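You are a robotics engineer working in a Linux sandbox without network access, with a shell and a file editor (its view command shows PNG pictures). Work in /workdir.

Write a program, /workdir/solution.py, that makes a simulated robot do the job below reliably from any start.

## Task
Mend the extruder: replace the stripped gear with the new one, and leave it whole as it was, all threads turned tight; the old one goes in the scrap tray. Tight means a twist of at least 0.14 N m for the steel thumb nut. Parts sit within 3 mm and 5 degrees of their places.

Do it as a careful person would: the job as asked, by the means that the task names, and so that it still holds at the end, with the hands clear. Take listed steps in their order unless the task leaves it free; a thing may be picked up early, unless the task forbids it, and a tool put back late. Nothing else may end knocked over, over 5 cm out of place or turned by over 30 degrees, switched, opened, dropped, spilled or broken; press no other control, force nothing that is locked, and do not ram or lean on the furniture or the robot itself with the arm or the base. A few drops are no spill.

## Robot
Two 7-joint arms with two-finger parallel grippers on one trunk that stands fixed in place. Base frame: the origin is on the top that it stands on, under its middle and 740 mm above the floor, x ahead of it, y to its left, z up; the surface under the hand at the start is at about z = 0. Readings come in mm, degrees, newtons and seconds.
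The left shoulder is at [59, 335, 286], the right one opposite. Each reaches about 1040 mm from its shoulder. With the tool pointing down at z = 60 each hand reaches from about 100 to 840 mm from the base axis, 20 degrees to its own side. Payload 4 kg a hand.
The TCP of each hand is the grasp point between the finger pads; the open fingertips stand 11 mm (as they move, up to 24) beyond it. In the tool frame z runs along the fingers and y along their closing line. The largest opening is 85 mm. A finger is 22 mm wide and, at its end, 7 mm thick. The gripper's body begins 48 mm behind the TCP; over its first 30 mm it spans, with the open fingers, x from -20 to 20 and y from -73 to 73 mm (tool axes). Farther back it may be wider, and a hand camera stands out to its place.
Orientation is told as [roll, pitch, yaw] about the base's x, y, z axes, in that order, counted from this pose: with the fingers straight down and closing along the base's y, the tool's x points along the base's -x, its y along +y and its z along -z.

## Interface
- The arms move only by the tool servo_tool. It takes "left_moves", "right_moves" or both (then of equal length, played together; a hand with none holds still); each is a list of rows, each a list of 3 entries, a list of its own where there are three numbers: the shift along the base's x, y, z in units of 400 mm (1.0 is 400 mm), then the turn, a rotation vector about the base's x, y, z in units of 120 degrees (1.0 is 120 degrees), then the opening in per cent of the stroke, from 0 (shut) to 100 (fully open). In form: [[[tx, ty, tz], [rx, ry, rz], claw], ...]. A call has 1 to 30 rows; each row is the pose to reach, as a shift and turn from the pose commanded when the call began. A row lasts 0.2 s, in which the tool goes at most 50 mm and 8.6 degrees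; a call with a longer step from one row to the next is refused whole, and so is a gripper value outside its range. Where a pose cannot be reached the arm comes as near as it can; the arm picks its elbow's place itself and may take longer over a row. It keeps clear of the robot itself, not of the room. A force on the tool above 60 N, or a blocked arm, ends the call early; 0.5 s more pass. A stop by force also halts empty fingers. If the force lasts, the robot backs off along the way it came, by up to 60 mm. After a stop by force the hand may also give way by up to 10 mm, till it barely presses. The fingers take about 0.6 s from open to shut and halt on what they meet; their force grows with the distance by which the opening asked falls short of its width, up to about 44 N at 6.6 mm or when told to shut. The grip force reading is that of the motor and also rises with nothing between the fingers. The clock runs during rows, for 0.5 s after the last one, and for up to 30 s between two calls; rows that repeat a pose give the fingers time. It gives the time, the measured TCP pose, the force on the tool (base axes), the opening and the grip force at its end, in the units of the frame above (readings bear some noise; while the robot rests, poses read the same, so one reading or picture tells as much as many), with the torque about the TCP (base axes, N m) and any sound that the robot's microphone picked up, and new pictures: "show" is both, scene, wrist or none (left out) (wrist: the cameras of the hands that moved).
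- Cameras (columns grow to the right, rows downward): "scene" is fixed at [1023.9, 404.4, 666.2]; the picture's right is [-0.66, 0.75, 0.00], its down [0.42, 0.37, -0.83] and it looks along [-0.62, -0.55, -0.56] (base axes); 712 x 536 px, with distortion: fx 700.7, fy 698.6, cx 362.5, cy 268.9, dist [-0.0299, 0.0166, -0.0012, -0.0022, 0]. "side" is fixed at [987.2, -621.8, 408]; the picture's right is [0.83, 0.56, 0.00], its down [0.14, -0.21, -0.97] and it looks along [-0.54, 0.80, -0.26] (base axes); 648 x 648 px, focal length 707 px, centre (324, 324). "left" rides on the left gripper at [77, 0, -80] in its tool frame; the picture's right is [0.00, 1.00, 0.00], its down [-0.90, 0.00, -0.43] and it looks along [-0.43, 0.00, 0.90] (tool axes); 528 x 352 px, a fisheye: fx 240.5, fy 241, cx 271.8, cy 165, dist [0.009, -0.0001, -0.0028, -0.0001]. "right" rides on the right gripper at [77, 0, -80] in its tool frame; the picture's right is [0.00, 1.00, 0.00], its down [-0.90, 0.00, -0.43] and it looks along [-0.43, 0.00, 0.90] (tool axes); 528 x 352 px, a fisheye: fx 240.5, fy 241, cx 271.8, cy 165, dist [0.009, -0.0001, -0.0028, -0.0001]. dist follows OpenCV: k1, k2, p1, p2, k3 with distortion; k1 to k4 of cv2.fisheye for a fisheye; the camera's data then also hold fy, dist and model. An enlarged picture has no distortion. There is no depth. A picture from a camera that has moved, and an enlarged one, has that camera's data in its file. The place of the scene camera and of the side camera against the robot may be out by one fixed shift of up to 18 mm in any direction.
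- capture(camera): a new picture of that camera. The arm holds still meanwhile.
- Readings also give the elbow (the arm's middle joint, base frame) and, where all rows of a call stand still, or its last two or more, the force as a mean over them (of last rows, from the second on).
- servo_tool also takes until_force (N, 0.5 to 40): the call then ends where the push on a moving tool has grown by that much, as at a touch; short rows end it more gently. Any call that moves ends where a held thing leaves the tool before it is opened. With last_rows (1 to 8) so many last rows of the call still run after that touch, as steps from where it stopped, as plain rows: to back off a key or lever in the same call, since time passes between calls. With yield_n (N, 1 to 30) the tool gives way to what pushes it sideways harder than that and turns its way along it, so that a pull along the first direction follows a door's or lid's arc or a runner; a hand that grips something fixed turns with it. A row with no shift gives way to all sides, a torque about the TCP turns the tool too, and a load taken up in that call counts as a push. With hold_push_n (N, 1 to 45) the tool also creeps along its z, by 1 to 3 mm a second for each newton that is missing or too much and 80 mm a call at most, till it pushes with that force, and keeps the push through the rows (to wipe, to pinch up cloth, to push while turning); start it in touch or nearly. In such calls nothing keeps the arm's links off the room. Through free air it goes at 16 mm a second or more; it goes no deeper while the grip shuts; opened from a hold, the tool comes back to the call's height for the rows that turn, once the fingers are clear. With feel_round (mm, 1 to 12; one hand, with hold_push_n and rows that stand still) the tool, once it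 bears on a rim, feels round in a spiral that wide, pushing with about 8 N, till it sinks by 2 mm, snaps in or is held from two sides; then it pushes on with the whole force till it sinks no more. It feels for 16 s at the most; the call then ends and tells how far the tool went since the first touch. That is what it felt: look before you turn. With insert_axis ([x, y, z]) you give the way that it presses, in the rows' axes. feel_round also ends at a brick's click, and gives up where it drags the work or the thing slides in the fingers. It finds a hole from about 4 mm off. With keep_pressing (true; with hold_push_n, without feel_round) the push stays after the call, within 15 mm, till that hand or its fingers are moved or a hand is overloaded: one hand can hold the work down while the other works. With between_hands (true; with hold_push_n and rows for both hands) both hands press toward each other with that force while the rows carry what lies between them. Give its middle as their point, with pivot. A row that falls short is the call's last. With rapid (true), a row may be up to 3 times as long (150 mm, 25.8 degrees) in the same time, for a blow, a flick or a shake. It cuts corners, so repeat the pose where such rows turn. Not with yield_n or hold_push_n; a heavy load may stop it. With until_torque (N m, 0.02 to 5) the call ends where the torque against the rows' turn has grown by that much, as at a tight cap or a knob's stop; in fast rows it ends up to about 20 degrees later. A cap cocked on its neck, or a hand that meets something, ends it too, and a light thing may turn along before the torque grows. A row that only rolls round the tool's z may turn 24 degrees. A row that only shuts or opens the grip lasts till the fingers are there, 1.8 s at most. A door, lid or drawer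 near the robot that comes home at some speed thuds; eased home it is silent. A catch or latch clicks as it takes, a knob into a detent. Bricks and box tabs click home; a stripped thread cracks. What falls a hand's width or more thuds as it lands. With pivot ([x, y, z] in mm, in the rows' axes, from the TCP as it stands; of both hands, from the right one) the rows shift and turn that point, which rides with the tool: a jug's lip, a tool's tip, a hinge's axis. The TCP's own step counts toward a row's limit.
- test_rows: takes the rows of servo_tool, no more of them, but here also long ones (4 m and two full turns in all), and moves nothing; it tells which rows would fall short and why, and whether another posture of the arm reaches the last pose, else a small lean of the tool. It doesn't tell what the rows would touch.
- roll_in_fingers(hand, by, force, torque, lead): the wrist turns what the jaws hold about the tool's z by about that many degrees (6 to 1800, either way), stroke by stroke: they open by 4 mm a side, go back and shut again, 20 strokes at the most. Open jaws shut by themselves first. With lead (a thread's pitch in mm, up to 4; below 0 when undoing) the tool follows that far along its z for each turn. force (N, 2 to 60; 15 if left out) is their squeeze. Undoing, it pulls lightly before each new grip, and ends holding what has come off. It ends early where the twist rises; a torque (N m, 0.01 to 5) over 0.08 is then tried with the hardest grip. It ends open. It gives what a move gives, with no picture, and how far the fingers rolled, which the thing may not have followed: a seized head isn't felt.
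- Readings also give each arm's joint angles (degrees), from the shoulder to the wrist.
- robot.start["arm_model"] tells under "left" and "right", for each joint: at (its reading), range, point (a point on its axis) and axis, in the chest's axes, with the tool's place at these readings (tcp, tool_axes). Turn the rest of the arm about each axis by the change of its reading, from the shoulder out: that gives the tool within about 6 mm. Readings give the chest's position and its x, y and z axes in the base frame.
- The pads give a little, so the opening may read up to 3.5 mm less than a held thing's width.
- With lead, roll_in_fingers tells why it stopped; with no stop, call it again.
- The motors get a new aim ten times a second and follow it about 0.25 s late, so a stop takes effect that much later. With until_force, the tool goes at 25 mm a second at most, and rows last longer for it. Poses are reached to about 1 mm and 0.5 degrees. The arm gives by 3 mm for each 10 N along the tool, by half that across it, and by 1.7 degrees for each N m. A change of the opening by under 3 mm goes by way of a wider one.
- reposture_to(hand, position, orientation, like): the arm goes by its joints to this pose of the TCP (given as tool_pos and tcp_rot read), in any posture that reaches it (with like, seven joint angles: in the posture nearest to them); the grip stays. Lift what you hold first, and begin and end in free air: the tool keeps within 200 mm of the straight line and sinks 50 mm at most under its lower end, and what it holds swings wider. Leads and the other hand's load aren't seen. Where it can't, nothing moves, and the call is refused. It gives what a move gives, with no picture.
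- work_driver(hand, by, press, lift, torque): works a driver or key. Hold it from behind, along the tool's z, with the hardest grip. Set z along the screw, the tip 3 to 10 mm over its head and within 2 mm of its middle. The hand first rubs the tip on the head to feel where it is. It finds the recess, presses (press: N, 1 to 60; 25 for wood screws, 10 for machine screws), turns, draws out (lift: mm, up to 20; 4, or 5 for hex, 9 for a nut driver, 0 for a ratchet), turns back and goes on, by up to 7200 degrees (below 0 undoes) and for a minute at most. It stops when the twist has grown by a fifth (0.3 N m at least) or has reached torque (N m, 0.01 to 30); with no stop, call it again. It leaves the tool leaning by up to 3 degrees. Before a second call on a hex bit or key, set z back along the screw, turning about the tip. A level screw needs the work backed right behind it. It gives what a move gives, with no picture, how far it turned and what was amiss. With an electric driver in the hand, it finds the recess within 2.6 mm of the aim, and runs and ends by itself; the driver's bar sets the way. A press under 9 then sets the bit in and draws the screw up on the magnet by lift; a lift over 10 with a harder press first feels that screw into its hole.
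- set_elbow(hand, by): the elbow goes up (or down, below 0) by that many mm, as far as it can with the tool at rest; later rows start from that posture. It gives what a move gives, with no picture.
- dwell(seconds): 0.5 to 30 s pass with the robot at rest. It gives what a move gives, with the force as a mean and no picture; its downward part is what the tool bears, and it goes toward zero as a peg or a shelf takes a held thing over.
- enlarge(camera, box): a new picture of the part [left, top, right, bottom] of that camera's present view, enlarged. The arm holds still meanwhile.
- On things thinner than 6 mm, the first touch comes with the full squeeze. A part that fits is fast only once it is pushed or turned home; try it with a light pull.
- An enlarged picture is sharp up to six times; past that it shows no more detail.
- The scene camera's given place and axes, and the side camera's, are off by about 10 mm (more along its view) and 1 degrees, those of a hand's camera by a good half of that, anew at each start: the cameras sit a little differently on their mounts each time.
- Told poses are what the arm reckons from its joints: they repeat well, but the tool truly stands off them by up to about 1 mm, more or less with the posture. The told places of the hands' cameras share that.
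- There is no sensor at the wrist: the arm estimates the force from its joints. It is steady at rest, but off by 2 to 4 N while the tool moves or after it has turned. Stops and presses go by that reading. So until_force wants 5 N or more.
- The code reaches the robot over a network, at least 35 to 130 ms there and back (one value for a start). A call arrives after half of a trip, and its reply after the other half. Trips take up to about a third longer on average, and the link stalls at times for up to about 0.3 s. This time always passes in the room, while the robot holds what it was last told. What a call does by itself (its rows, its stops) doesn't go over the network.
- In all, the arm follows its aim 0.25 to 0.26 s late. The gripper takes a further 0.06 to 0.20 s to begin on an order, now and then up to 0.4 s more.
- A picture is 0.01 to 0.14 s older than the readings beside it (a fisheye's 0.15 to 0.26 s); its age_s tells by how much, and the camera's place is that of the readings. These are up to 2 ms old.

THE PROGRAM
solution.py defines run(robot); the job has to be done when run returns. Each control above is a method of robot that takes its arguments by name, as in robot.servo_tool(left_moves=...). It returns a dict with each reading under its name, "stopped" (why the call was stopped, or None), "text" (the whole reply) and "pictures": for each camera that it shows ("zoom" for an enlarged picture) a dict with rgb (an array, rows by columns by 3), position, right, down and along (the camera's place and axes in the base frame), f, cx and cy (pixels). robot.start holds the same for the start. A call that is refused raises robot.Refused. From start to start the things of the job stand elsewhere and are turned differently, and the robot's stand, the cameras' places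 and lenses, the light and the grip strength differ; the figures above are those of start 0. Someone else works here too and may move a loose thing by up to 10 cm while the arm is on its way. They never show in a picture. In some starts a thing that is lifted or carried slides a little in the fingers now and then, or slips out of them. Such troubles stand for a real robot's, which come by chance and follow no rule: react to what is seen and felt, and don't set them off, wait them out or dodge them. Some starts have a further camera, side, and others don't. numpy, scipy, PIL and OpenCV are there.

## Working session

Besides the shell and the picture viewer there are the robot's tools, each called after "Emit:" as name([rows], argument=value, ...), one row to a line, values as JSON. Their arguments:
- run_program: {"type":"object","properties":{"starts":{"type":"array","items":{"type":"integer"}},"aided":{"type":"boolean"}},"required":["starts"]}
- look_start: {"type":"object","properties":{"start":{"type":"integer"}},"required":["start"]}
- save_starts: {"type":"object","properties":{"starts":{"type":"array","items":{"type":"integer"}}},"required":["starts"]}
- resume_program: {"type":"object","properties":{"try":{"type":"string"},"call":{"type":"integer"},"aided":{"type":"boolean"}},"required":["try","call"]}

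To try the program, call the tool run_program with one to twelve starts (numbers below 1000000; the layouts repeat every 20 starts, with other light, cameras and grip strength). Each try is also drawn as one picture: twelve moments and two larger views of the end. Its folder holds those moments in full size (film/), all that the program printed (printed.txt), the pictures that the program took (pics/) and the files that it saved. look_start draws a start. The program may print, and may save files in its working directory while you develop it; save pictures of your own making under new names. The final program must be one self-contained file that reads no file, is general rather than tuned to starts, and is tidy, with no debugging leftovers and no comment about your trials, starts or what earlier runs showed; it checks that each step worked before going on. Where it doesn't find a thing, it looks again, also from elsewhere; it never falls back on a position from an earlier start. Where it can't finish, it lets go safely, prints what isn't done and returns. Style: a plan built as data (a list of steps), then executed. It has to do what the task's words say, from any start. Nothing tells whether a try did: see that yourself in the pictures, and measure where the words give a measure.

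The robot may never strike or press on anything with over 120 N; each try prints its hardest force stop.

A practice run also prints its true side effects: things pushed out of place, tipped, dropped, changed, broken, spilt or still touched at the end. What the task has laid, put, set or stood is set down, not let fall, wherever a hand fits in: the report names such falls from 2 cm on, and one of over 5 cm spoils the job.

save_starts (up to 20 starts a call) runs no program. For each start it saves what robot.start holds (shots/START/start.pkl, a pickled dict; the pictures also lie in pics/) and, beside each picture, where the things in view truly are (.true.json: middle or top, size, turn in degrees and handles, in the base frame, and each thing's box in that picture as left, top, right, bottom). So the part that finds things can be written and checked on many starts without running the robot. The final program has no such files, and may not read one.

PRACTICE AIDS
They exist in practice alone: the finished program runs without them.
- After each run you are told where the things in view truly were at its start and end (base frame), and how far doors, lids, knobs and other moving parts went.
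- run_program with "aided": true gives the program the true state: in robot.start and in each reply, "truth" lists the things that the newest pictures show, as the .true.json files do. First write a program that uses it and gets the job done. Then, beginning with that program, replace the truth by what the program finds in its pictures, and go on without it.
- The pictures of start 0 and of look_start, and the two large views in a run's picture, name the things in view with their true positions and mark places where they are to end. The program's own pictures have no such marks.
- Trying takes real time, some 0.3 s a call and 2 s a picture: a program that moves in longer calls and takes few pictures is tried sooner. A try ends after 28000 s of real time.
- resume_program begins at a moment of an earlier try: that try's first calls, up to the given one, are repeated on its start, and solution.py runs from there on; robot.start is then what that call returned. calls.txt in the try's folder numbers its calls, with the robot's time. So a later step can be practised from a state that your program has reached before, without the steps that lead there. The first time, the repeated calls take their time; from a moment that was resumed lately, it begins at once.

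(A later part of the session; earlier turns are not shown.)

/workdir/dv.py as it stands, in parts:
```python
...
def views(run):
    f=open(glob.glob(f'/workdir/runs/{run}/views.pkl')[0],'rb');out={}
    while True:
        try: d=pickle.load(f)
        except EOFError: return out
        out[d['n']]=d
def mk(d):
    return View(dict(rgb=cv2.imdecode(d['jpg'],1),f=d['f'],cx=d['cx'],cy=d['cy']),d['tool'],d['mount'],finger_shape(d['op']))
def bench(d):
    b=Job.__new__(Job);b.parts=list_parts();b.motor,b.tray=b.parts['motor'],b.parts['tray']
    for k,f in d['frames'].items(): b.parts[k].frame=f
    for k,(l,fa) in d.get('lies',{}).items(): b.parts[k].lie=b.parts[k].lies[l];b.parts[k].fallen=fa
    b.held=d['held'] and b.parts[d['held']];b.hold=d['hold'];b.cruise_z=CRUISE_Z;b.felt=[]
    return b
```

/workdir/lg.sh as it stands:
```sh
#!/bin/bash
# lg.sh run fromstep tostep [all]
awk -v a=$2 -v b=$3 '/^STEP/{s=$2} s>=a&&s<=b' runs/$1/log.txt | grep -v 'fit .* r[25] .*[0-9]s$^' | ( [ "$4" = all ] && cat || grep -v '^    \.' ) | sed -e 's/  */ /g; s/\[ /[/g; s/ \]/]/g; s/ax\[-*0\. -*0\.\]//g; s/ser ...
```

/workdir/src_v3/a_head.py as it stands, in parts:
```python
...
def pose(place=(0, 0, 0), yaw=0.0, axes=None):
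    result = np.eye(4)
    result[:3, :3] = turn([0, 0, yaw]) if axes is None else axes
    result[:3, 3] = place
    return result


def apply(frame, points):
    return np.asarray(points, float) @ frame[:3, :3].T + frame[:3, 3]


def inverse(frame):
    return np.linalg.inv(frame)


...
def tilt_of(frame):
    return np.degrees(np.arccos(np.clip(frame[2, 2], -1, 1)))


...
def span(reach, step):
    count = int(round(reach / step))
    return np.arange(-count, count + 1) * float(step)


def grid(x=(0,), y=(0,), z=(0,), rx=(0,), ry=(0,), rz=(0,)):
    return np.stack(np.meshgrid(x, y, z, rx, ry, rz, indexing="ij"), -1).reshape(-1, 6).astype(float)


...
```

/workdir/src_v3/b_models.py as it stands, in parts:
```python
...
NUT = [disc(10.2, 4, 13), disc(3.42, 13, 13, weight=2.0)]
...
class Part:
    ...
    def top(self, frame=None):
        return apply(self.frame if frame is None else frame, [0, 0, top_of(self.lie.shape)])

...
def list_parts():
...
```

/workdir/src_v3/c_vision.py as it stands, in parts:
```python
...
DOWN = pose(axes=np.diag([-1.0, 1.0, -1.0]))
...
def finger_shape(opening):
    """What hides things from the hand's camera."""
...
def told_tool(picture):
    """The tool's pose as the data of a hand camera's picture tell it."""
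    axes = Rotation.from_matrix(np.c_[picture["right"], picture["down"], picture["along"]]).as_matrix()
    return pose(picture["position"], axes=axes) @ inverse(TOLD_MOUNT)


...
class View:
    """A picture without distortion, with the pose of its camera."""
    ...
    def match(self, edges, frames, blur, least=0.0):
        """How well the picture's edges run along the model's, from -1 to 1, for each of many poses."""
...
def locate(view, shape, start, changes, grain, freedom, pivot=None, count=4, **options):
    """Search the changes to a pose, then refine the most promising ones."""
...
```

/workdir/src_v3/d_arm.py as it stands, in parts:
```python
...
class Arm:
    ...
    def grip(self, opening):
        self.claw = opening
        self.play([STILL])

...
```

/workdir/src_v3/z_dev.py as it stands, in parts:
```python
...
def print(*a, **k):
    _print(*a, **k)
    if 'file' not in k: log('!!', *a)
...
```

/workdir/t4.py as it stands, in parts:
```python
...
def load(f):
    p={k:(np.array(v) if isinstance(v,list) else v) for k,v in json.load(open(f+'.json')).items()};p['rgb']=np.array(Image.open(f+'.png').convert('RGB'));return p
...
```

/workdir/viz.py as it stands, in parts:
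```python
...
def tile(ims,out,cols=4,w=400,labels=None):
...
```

Emit:
run_program(starts=[101,107,72,73], aided=true)

```text
start 101: the program ran to its end; ended at 815 s after 367 calls; force stops 0; side effects: none; picture: runs/038_start101/film.png
truly, at the start (base frame, mm): new gear middle [667.0, -77.0, 18.0], turned -143.0 degrees; gear housing middle [590.0, -51.0, 66.0], turned 90.0 degrees; housing cover middle [590.0, -50.0, 81.0], turned 90.0 degrees; steel thumb nut middle [604.0, -89.0, 92.0], turned 90.0 degrees; steel thumb nut middle [576.0, -11.0, 92.0], turned 90.0 degrees; scrap tray top [515.0, 115.0, 13.0], turned 90.0 degrees; extruder leaflet middle [301.0, -55.0, 133.0], turned 91.0 degrees; scrap tray middle [515.0, 115.0, 20.0], turned 90.0 degrees; extruder motor middle [590.0, -50.0, 53.0], turned 90.0 degrees; extruder project board middle [590.0, -50.0, 25.0], turned 90.0 degrees; yellow patch plug middle [488.0, -428.0, 14.0], turned 90.0 degrees; yellow patch lead middle [355.0, -428.0, 12.0]; blue t-shirt middle [373.0, 423.0, 34.0], its own corners (two of the hem, then the upper outer ends) [[373.0, 492.0, 2.0], [373.0, 436.0, 1.0], [279.0, 396.0, 1.0], [455.0, 483.0, 5.0]], the middle of its top edge [368.0, 332.0, 2.0], 21% lying open
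truly, at the end (base frame, mm): new gear middle [590.0, -39.0, 66.0], turned -86.0 degrees; gear housing middle [591.0, -52.0, 66.0], turned 90.0 degrees; housing cover middle [591.0, -51.0, 81.0], turned 90.0 degrees; steel thumb nut middle [604.0, -89.0, 92.0], turned 83.0 degrees; steel thumb nut middle [576.0, -11.0, 92.0], turned 85.0 degrees; stripped gear middle [521.0, 103.0, 22.0], turned 34.0 degrees; scrap tray top [515.0, 115.0, 13.0], turned 90.0 degrees; extruder motor middle [590.0, -50.0, 53.0], turned 90.0 degrees; extruder project board middle [590.0, -50.0, 25.0], turned 90.0 degrees; extruder leaflet middle [301.0, -55.0, 133.0], turned 91.0 degrees; blue t-shirt middle [373.0, 423.0, 34.0], its own corners (two of the hem, then the upper outer ends) [[373.0, 492.0, 2.0], [373.0, 436.0, 1.0], [279.0, 396.0, 1.0], [455.0, 483.0, 5.0]], the middle of its top edge [368.0, 332.0, 2.0], 21% lying open; scrap tray middle [515.0, 115.0, 20.0], turned 90.0 degrees; yellow patch plug middle [488.0, -428.0, 14.0], turned 90.0 degrees; yellow patch lead middle [355.0, -428.0, 12.0]
done 367 814.5

start 107: the program ran to its end; ended at 858 s after 373 calls; force stops 0; side effects: none; picture: runs/038_start107/film.png
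truly, at the start (base frame, mm): new gear middle [719.0, -56.0, 18.0], turned -149.0 degrees; gear housing middle [590.0, 49.0, 66.0], turned 90.0 degrees; housing cover middle [590.0, 50.0, 81.0], turned 90.0 degrees; steel thumb nut middle [604.0, 11.0, 92.0], turned 90.0 degrees; steel thumb nut middle [576.0, 89.0, 92.0], turned 90.0 degrees; scrap tray top [733.0, 35.0, 13.0], turned -84.0 degrees; extruder leaflet middle [294.0, 26.0, 133.0], turned 99.0 degrees; extruder motor middle [590.0, 50.0, 53.0], turned 90.0 degrees; yellow patch plug middle [488.0, -328.0, 14.0], turned 90.0 degrees; yellow patch lead middle [355.0, -328.0, 12.0]; extruder project board middle [590.0, 50.0, 25.0], turned 90.0 degrees; yellow patch plug middle [222.0, -328.0, 14.0], turned 90.0 degrees; blue t-shirt middle [373.0, 523.0, 34.0], its own corners (two of the hem, then the upper outer ends) [[374.0, 592.0, 2.0], [373.0, 536.0, 1.0], [280.0, 495.0, 1.0], [455.0, 582.0, 5.0]], the middle of its top edge [368.0, 432.0, 2.0], 21% lying open; patch lead board middle [355.0, -428.0, 5.0], turned 90.0 degrees
truly, at the end (base frame, mm): new gear middle [590.0, 62.0, 66.0], turned -146.0 degrees; gear housing middle [590.0, 49.0, 66.0], turned 90.0 degrees; housing cover middle [590.0, 49.0, 81.0], turned 89.0 degrees; steel thumb nut middle [603.0, 11.0, 92.0], turned 82.0 degrees; steel thumb nut middle [576.0, 89.0, 92.0], turned 84.0 degrees; stripped gear middle [729.0, 37.0, 23.0], turned 15.0 degrees; scrap tray top [733.0, 35.0, 13.0], turned -84.0 degrees; extruder motor middle [590.0, 50.0, 53.0], turned 90.0 degrees; extruder project board middle [590.0, 50.0, 25.0], turned 90.0 degrees; scrap tray middle [734.0, 35.0, 19.0], turned -84.0 degrees; extruder leaflet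 middle [294.0, 26.0, 133.0], turned 99.0 degrees; blue t-shirt middle [373.0, 523.0, 34.0], its own corners (two of the hem, then the upper outer ends) [[374.0, 592.0, 2.0], [373.0, 536.0, 1.0], [280.0, 495.0, 1.0], [455.0, 582.0, 5.0]], the middle of its top edge [368.0, 432.0, 2.0], 21% lying open; yellow patch plug middle [488.0, -328.0, 14.0], turned 90.0 degrees; yellow patch lead middle [355.0, -328.0, 12.0]
done 373 857.6

start 72: the program ran to its end; ended at 858 s after 379 calls; force stops 0; side effects: none; picture: runs/038_start72/film.png
truly, at the start (base frame, mm): new gear middle [654.0, -76.0, 18.0], turned 78.0 degrees; gear housing middle [590.0, -51.0, 66.0], turned 90.0 degrees; housing cover middle [590.0, -50.0, 81.0], turned 90.0 degrees; steel thumb nut middle [604.0, -89.0, 92.0], turned 90.0 degrees; steel thumb nut middle [576.0, -11.0, 92.0], turned 90.0 degrees; scrap tray top [532.0, 78.0, 13.0], turned -27.0 degrees; scrap tray middle [532.0, 78.0, 20.0], turned -27.0 degrees; extruder leaflet middle [296.0, -74.0, 133.0], turned 86.0 degrees; yellow patch plug middle [488.0, -428.0, 14.0], turned 90.0 degrees; yellow patch lead middle [355.0, -428.0, 12.0]; blue t-shirt middle [373.0, 423.0, 34.0], its own corners (two of the hem, then the upper outer ends) [[374.0, 492.0, 2.0], [373.0, 436.0, 1.0], [280.0, 395.0, 1.0], [455.0, 482.0, 5.0]], the middle of its top edge [368.0, 332.0, 2.0], 21% lying open; extruder motor middle [590.0, -50.0, 53.0], turned 90.0 degrees; extruder project board middle [590.0, -50.0, 25.0], turned 90.0 degrees; patch lead board middle [355.0, -528.0, 5.0], turned 90.0 degrees; yellow patch plug middle [222.0, -428.0, 14.0], turned 90.0 degrees
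truly, at the end (base frame, mm): new gear middle [590.0, -39.0, 66.0], turned 155.0 degrees; gear housing middle [590.0, -51.0, 66.0], turned 90.0 degrees; housing cover middle [591.0, -50.0, 81.0], turned 90.0 degrees; steel thumb nut middle [604.0, -89.0, 92.0], turned 81.0 degrees; steel thumb nut middle [576.0, -11.0, 92.0], turned 85.0 degrees; stripped gear middle [541.0, 69.0, 22.0], turned 89.0 degrees; scrap tray top [532.0, 78.0, 13.0], turned -27.0 degrees; extruder motor middle [590.0, -50.0, 53.0], turned 90.0 degrees; extruder project board middle [590.0, -50.0, 25.0], turned 90.0 degrees; scrap tray middle [532.0, 78.0, 20.0], turned -27.0 degrees; extruder leaflet middle [296.0, -74.0, 133.0], turned 86.0 degrees; blue t-shirt middle [373.0, 423.0, 34.0], its own corners (two of the hem, then the upper outer ends) [[374.0, 492.0, 2.0], [373.0, 436.0, 1.0], [280.0, 395.0, 1.0], [455.0, 482.0, 5.0]], the middle of its top edge [368.0, 332.0, 2.0], 21% lying open; yellow patch plug middle [488.0, -428.0, 14.0], turned 90.0 degrees; yellow patch lead middle [355.0, -428.0, 12.0]
put the gear housing back: the housing does not lie as it was seen
done 379 858.4

start 73: the program ran to its end; ended at 815 s after 366 calls; force stops 0; side effects: none; picture: runs/038_start73/film.png
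truly, at the start (base frame, mm): new gear middle [670.0, -131.0, 9.0], turned 46.0 degrees; gear housing middle [490.0, -51.0, 66.0], turned 90.0 degrees; housing cover middle [490.0, -50.0, 81.0], turned 90.0 degrees; steel thumb nut middle [504.0, -89.0, 92.0], turned 90.0 degrees; steel thumb nut middle [476.0, -11.0, 92.0], turned 90.0 degrees; scrap tray top [415.0, 115.0, 13.0], turned 90.0 degrees; yellow patch plug middle [388.0, -428.0, 14.0], turned 90.0 degrees; extruder leaflet middle [194.0, -25.0, 133.0], turned 87.0 degrees; scrap tray middle [415.0, 115.0, 20.0], turned 90.0 degrees; extruder motor middle [490.0, -50.0, 53.0], turned 90.0 degrees; yellow patch lead middle [255.0, -428.0, 12.0]; extruder project board middle [490.0, -50.0, 25.0], turned 90.0 degrees; patch lead board middle [255.0, -528.0, 5.0], turned 90.0 degrees
truly, at the end (base frame, mm): new gear middle [490.0, -39.0, 66.0], turned 54.0 degrees; gear housing middle [491.0, -52.0, 66.0], turned 90.0 degrees; housing cover middle [491.0, -51.0, 81.0], turned 90.0 degrees; steel thumb nut middle [504.0, -90.0, 92.0], turned 87.0 degrees; steel thumb nut middle [476.0, -12.0, 92.0], turned 83.0 degrees; stripped gear middle [420.0, 103.0, 22.0], turned 22.0 degrees; scrap tray top [415.0, 115.0, 13.0], turned 90.0 degrees; extruder motor middle [490.0, -51.0, 53.0], turned 90.0 degrees; extruder project board middle [490.0, -50.0, 25.0], turned 90.0 degrees; blue t-shirt middle [273.0, 423.0, 34.0], its own corners (two of the hem, then the upper outer ends) [[274.0, 492.0, 2.0], [273.0, 436.0, 1.0], [180.0, 395.0, 1.0], [355.0, 482.0, 5.0]], the middle of its top edge [268.0, 332.0, 2.0], 21% lying open; extruder leaflet middle [194.0, -25.0, 133.0], turned 87.0 degrees; scrap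 tray middle [415.0, 115.0, 20.0], turned 90.0 degrees; yellow patch plug middle [388.0, -428.0, 14.0], turned 90.0 degrees; yellow patch lead middle [255.0, -428.0, 12.0]
done 366 815.4
```

```bash
cd /workdir && cp final_v3.py solution.py; W=175 ./lg.sh 038_start101 12 12 all | grep -v " fit " | grep "POSTS\|PICK\|FEEL\|steady\|SLID\|!!\|uf': 6" | sed 's/ j \[[^]]*\]//' | head -40
```

```text
 POSTS first nut [604.2 -89.58 86.] y-0.0  seat [604.72 -90.48 86.] y-0.5  last [604.2 -89.58 0.] y-0.5  s0.64
 . 327 t667.7 [650.7 -150. 34.7] [-0.2 -0.2 -90.2] F [1.1 -1.5 0.9] Tz -0.16 op 35.2 0.0 ('d', [-0.1, -0.2, -17.2], 0) {'uf': 6.0} 
 FEEL short -0.09
 PICK first nut True [0.2 -0.12 -26.1] y90.0 ax[0.3 -0.2] [([651.0, -150.0, 16.0], 131.0, 1, [9.0, 23.0]), ([577.0, -11.0, 92.0], 85.0, 0, [86.0, 99.0])]
 steady 333 first nut [0.2 -0.12 -26.1] y90.0 ax[0.3 -0.2] free [604.5 -91.07 100.77] y0.2 ax[0. 1.8] s0.80 now [604.25 -89.79 101.6] y0.1 ax[0.1 0.1] [([605.0, -89.0, 109.0],
 . 334 t675.9 [604.9 -89.5 116.1] [-0.3 -0.5 -90.] F [0.6 -1. -1.] Tz 0.01 op 21.6 41.4 ('d', [-0.1, 0.1, -15.2], 0) {'uf': 6.0} stopped in row 8 : the
 FEEL short -1.00
```

```bash
cd /workdir && python - <<'EOF'
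import cv2,viz
ns=[388,396,400,407,413,419,424,439,447,451]
viz.tile([cv2.imread(f'runs/037_start101/pics/{n}_zoom.png')[...,::-1].copy() for n in ns],'pics/a.png',5,320,[str(n) for n in ns])
import json
for n in ns:
    d=json.load(open(f'runs/037_start101/pics/{n}_zoom.json'));print(n,d.get('position'))
EOF
grep -h POSTS runs/03[0128]*/log.txt | grep nut | python -c "
import sys,re,numpy as np
r=[]
for l in sys.stdin:
    v=[np.array(x.split(),float) for x in re.findall(r'(?<!ax)\[(.*?)\]',l)];r.append([*(v[2]-v[1])[:2],float(l.split(' s')[-1]),'first' in l])
r=np.array(r);print(len(r));
for f in (0,1):
    q=r[r[:,3]==f];print(f,q[:,:3].mean(0).round(2),q[:,:3].std(0).round(2),np.abs(q[:,:2]).max(0),np.sort(q[:,2])[:8])"
```

```text
388 [592.1, -26.9, 214.9]
396 [648.5, -73.0, 114.6]
400 [604.0, -11.0, 206.5]
407 [604.5, -11.2, 204.2]
413 [602.5, -10.8, 202.2]
419 [603.2, -10.0, 202.6]
424 [604.0, -11.8, 202.7]
439 [591.8, -26.7, 213.8]
447 [652.2, -73.6, 115.7]
451 [604.7, -12.6, 207.3]
66
0 [-0.45 -0.12  0.84] [0.38 0.5  0.05] [1.01 1.2 ] [0.68 0.75 0.76 0.77 0.77 0.78 0.8  0.81]
1 [-0.55  0.38  0.68] [0.38 0.58 0.08] [0.99 1.16] [0.58 0.59 0.6  0.6  0.62 0.63 0.63 0.63]
```

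View /workdir/pics/a.png

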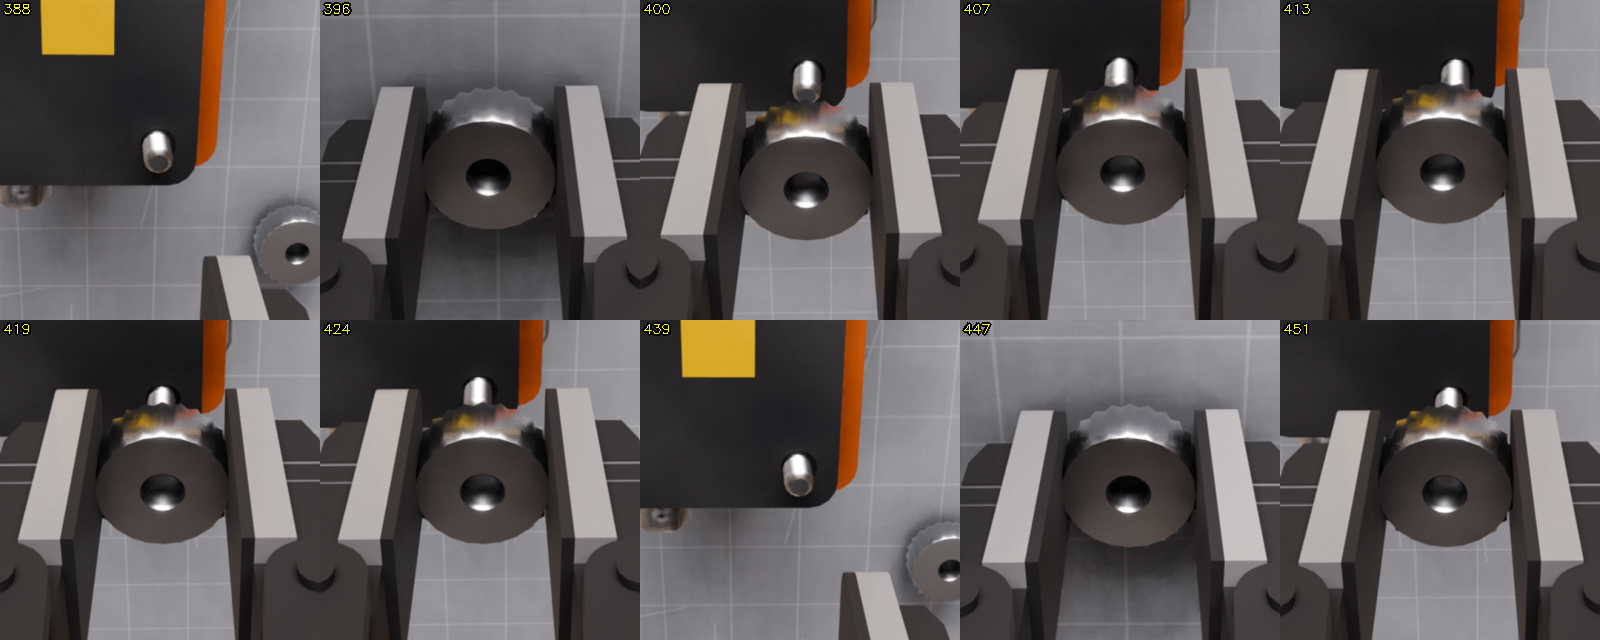

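```bash
cd /workdir && grep -A4 SLID runs/0{18,30,31,32,38}*/log.txt | grep "SLID\|FEEL" | sed -e 's/runs\///; s/.log.txt.//; s/  */ /g; s/\[ /[/g; s/ \]/]/g; s/\.0\b//g' | cut -c1-290; grep -h "steady.*nut" runs/0{18,30,31,32,38}*/log.txt | wc -l; for f in runs/0{30,31,32,38}*/log.txt; do grep -A2 "steady.*nut" $f | grep FEEL | awk '{print $3}'; done | sort -n | tr '\n' ' '
```

```text
030_start22 SLID 248 new gear [-1.41 -0.32 -29.52] y103.9 ax[0.1 -0.1] free [588.9 58.05 80.33] y13.7 ax[-0.2 2.1] s0.63 now [588.98 61.26 82.98] y14.1 ax[-0.3 0.2] [([589, 61, 91], -22, 0, [82, 100])]
030_start22 FEEL short 1.27
030_start25 SLID 218 housing [0.24 0.02 -29.59] y90.1 ax[-0. -0.2] free [540.49 -0.39 96.8] y0.1 ax[0.1 -0.6] s0.88 now [540.47 -0.79 97.21] y0.3 ax[0.1 0.1] [([541, -1, 108], 90, 1, [96, 120])]
030_start25 FEEL short 0.31
031_start31 SLID 321 first nut [0.45 -0.26 -23.36] y89.6 ax[-0.1 -0.1] free [554.73 -38.12 104.23] y-0.2 ax[-0.2 -1.2] s0.73 now [554.68 -39.41 103.13] y-0.3 ax[-0.2 -0.] [([555, -38, 110], 133, 0, [103, 116]), ([526, 39, 92], 86, 0, [86, 99])]
031_start31 FEEL short -0.37
031_start36 SLID 340 second nut [0.31 -0.01 -23.28] y90.3 ax[-0. 0.1] free [526.35 -111.92 102.73] y0.3 ax[-0.2 0.6] s0.87 now [526.47 -110.85 103.72] y0.2 ax[-0.1 0.1] [([479, -249, 16], 127, 0, [9, 22]), ([526, -111, 110], 134, 0, [103, 117])]
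031_start36 FEEL short -0.28
031_start42 SLID 208 new gear [0.71 0.07 -34.68] y83.2 ax[-0.1 -0.1] free [590. 62.45 77.79] y-7.2 ax[-0.1 -0.6] s0.63 now [589.86 62.31 77.62] y-6.9 ax[-0.1 -0.1] [([590, 63, 87], -67, 1, [77, 97])]
031_start42 FEEL short 0.22
038_start73 SLID 261 cover [0.21 0.16 -26.51] y89.7 ax[-0. -0.1] free [491.01 -50.37 98.64] y-0.5 ax[-0. 0.1] s0.91 now [490.71 -50.16 99.09] y-0.6 ax[-0. 0.1] [([491, -50, 104], 90, 1, [99, 109])]
038_start73 FEEL short 0.39
69
-1.74 -1.03 -1.00 -0.99 -0.96 -0.82 -0.78 -0.76 -0.74 -0.71 -0.70 -0.70 -0.70 -0.67 -0.65 -0.65 -0.62 -0.58 -0.58 -0.57 -0.55 -0.55 -0.53 -0.52 -0.51 -0.50 -0.49 -0.49 -0.49 -0.47 -0.45 -0.45 -0.43 -0.42 -0.42 -0.42 -0.41 -0.41 -0.40 -0.37 -0.30 -0.29 -0.28 -0.28 -0.28 -0.27 -0.27 -0.26 -0.26 -0.25 -0.25 -0.23 -0.21 -0.17 -0.16 -0.10 -0.10 -0.09 0.06 
```

```bash
cd /workdir && cat > t23.py <<'EOF'
from dv import *
import json
mount=views('038_start101')[333]['mount']
for n in (396,400,407,413,419,424,447,451):
    d=json.load(open(f'runs/037_start101/pics/{n}_zoom.json'));d['rgb']=cv2.imread(f'runs/037_start101/pics/{n}_zoom.png')[...,::-1]
    v=View(d,told_tool(d),mount,finger_shape(21.6));g=v.tool@inverse(list_parts()['first nut'].lie.grip(0))
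    pivot=pose(apply(g,[0,0,13]),axes=v.tool[:3,:3])
    sunk=locate(v,NUT,g,grid(z=span(12,.4)),.5,[.02,.3,3,0,0,.5],pivot)
    free=locate(v,NUT,g,grid(span(9,.75),z=span(9,.75)),.8,[3,.3,3,0,0,0],pivot)
    ask=locate(v,NUT,g,grid(span(9,.75),z=span(9,.75),ry=span(21,3)),.8,[2,.3,2,0,3,1],pivot)
    print(n,*[' | '+str((inverse(v.tool)@f.frame)[:3,3])+' t%.1f s%.2f'%(tilt_of(DOWN@inverse(v.tool)@f.frame),f.score) for f in (sunk,free,ask)])
EOF
python t23.py
```

```text
396  | [-0.   -0.22 25.08] t0.0 s0.78  | [-0.9  -0.24 26.25] t0.0 s0.80  | [-1.9  -0.25 27.21] t1.2 s0.81
400  | [-0.    0.06 21.29] t0.0 s0.65  | [-3.29 -0.05 25.36] t0.0 s0.78  | [-5.11 -0.11 27.17] t1.6 s0.78
407  | [-0.    0.08 21.67] t0.0 s0.70  | [-2.61 -0.02 24.89] t0.0 s0.76  | [-3.57 -0.06 25.73] t1.3 s0.77
413  | [-0.    0.07 21.94] t0.0 s0.68  | [-2.22 -0.02 24.67] t0.0 s0.76  | [-4.29 -0.09 26.39] t3.1 s0.77
419  | [-0.    0.08 21.9 ] t0.0 s0.71  | [-2.06  0.   24.48] t0.0 s0.76  | [-3.02 -0.03 25.27] t1.5 s0.77
424  | [-0.    0.09 21.91] t0.0 s0.69  | [-2.07 -0.   24.5 ] t0.0 s0.75  | [-2.98 -0.03 25.25] t1.4 s0.76
447  | [ 0.   -0.18 26.74] t0.0 s0.81  | [ 0.2  -0.18 26.49] t0.0 s0.80  | [-1.09 -0.2  27.7 ] t1.6 s0.82
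451  | [ 0.   -0.19 26.8 ] t0.0 s0.73  | [ 0.24 -0.19 26.48] t0.0 s0.73  | [-0.83 -0.2  27.48] t1.5 s0.75
```

```bash
cd /workdir && cat > t24.py <<'EOF'
from dv import *
import re,collections
R=collections.defaultdict(list)
for run in sorted(glob.glob('runs/03[0128]_*')):
    W=None
    for l in open(run+'/log.txt'):
        m=re.match(r'\s+(steady|SLID) (\d+) ',l)
        if not m: continue
        W=W or views(run[5:]);d=W[int(m[2])];v=mk(d);b=bench(d);p=b.held;g=v.tool@b.hold;sh=p.lie.shape
        pivot=pose(p.top(g),axes=v.tool[:3,:3])
        sunk=locate(v,sh,g,grid(z=span(12,.4)),.5,[.02,.3,3,0,0,.5],pivot)
        free=locate(v,sh,g,grid(span(9,.5),z=span(9,.5)),.6,[2,.3,2,0,0,.5],pivot)
        e=[((inverse(v.tool)@f.frame)-b.hold)[[0,2],3] for f in (sunk,free)]
        if m[1]=='SLID': print(run,p.name,*e,'%.2f %.2f'%(sunk.score,free.score))
        else: R[p.name.split()[-1]].append([e[0][1],*e[1],sunk.score,free.score-sunk.score])
for k,r in R.items():
    r=np.array(r);print(k,len(r),'mean',r.mean(0),'std',r.std(0),'\n  min',r.min(0),'max',r.max(0))
EOF
python t24.py
```

```text
runs/030_start22 new gear [-0.   -1.54] [-0.97 -0.38] 0.60 0.70
runs/030_start25 housing [-0.01  3.95] [-0.41  4.44] 0.85 0.87
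runs/031_start31 first nut [ 0.   -2.21] [ 0.31 -2.53] 0.73 0.73
runs/031_start36 second nut [-0.   -2.85] [-0.61 -2.24] 0.86 0.87
runs/031_start42 new gear [0.   4.08] [0.44 3.5 ] 0.58 0.58
runs/038_start73 cover [-0.    2.05] [-0.24  2.29] 0.90 0.91
gear 29 mean [-0.   -0.15  0.17  0.7   0.02] std [0.03 0.42 0.49 0.06 0.01] 
  min [-0.1  -1.6  -1.15  0.55 -0.01] max [0.07 0.9  1.61 0.85 0.04]
housing 30 mean [ 0.06 -0.    0.06  0.88 -0.  ] std [0.08 0.11 0.22 0.05 0.  ] 
  min [-0.12 -0.17 -0.36  0.79 -0.01] max [0.2  0.27 0.45 0.98 0.01]
cover 30 mean [-0.01 -0.   -0.02  0.92  0.01] std [0.14 0.15 0.32 0.03 0.01] 
  min [-0.54 -0.35 -0.78  0.83 -0.  ] max [0.25 0.26 0.48 0.96 0.03]
nut 61 mean [-0.01 -0.18  0.21  0.81  0.01] std [0.12 0.37 0.46 0.08 0.01] 
  min [-0.87 -0.92 -1.07  0.69 -0.  ] max [0.1  0.63 1.01 0.99 0.03]
```

```bash
cd /workdir && md5sum solution.py final_v3.py && wc -l solution.py src/*.py && diff -r src src_v3 && echo same; cat build.py; ls
```

```text
2f0a1816af70c5a68d39cc0da4fdbd73  solution.py
2f0a1816af70c5a68d39cc0da4fdbd73  final_v3.py
  1508 solution.py
    89 src/a_head.py
   210 src/b_models.py
   251 src/c_vision.py
   144 src/d_arm.py
   513 src/e_bench.py
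   301 src/f_job.py
    72 src/z_dev.py
  3088 total
same
import sys
# usage: build.py final | dev [until] [resume state]
src=''.join(open(f'/workdir/src/{f}.py').read() for f in ('a_head','b_models','c_vision','d_arm','e_bench','f_job'))
if sys.argv[1]!='final':
    until=int(sys.argv[2]) if len(sys.argv)>2 else 99
    src+='\nUNTIL=%d\nRESUME=%r\n'%(until,sys.argv[3] if len(sys.argv)>3 and sys.argv[3]!='-' else None)+open('/workdir/src/z_dev.py').read()
    if len(sys.argv)>4: src+=open(sys.argv[4]).read()
compile(src,'s','exec');open('/workdir/solution.py','w').write(src);print(len(src.split('\n')),'lines')
base.py
build.py
dv.py
e.py
ed.py
ev.sh
final_v3.py
lg.sh
lint.py
lst.py
mock.py
mont.py
mounts.pkl
mv.sh
pics
reg.py
runs
shots
solution.py
src
src_v1
src_v2
src_v3
start0
sv.py
t1.py
t10.py
t11.py
t12.py
t13.py
t14.py
t15.py
t16.py
t17.py
t18.py
t19.py
t2.py
t20.py
t21.py
t22.py
t23.py
t24.py
t3.py
t4.py
t5.py
t6.py
t7.py
t8.py
t9.py
v0.py
viz.py
x1.py
x2.py
x3.py
x4.py
```

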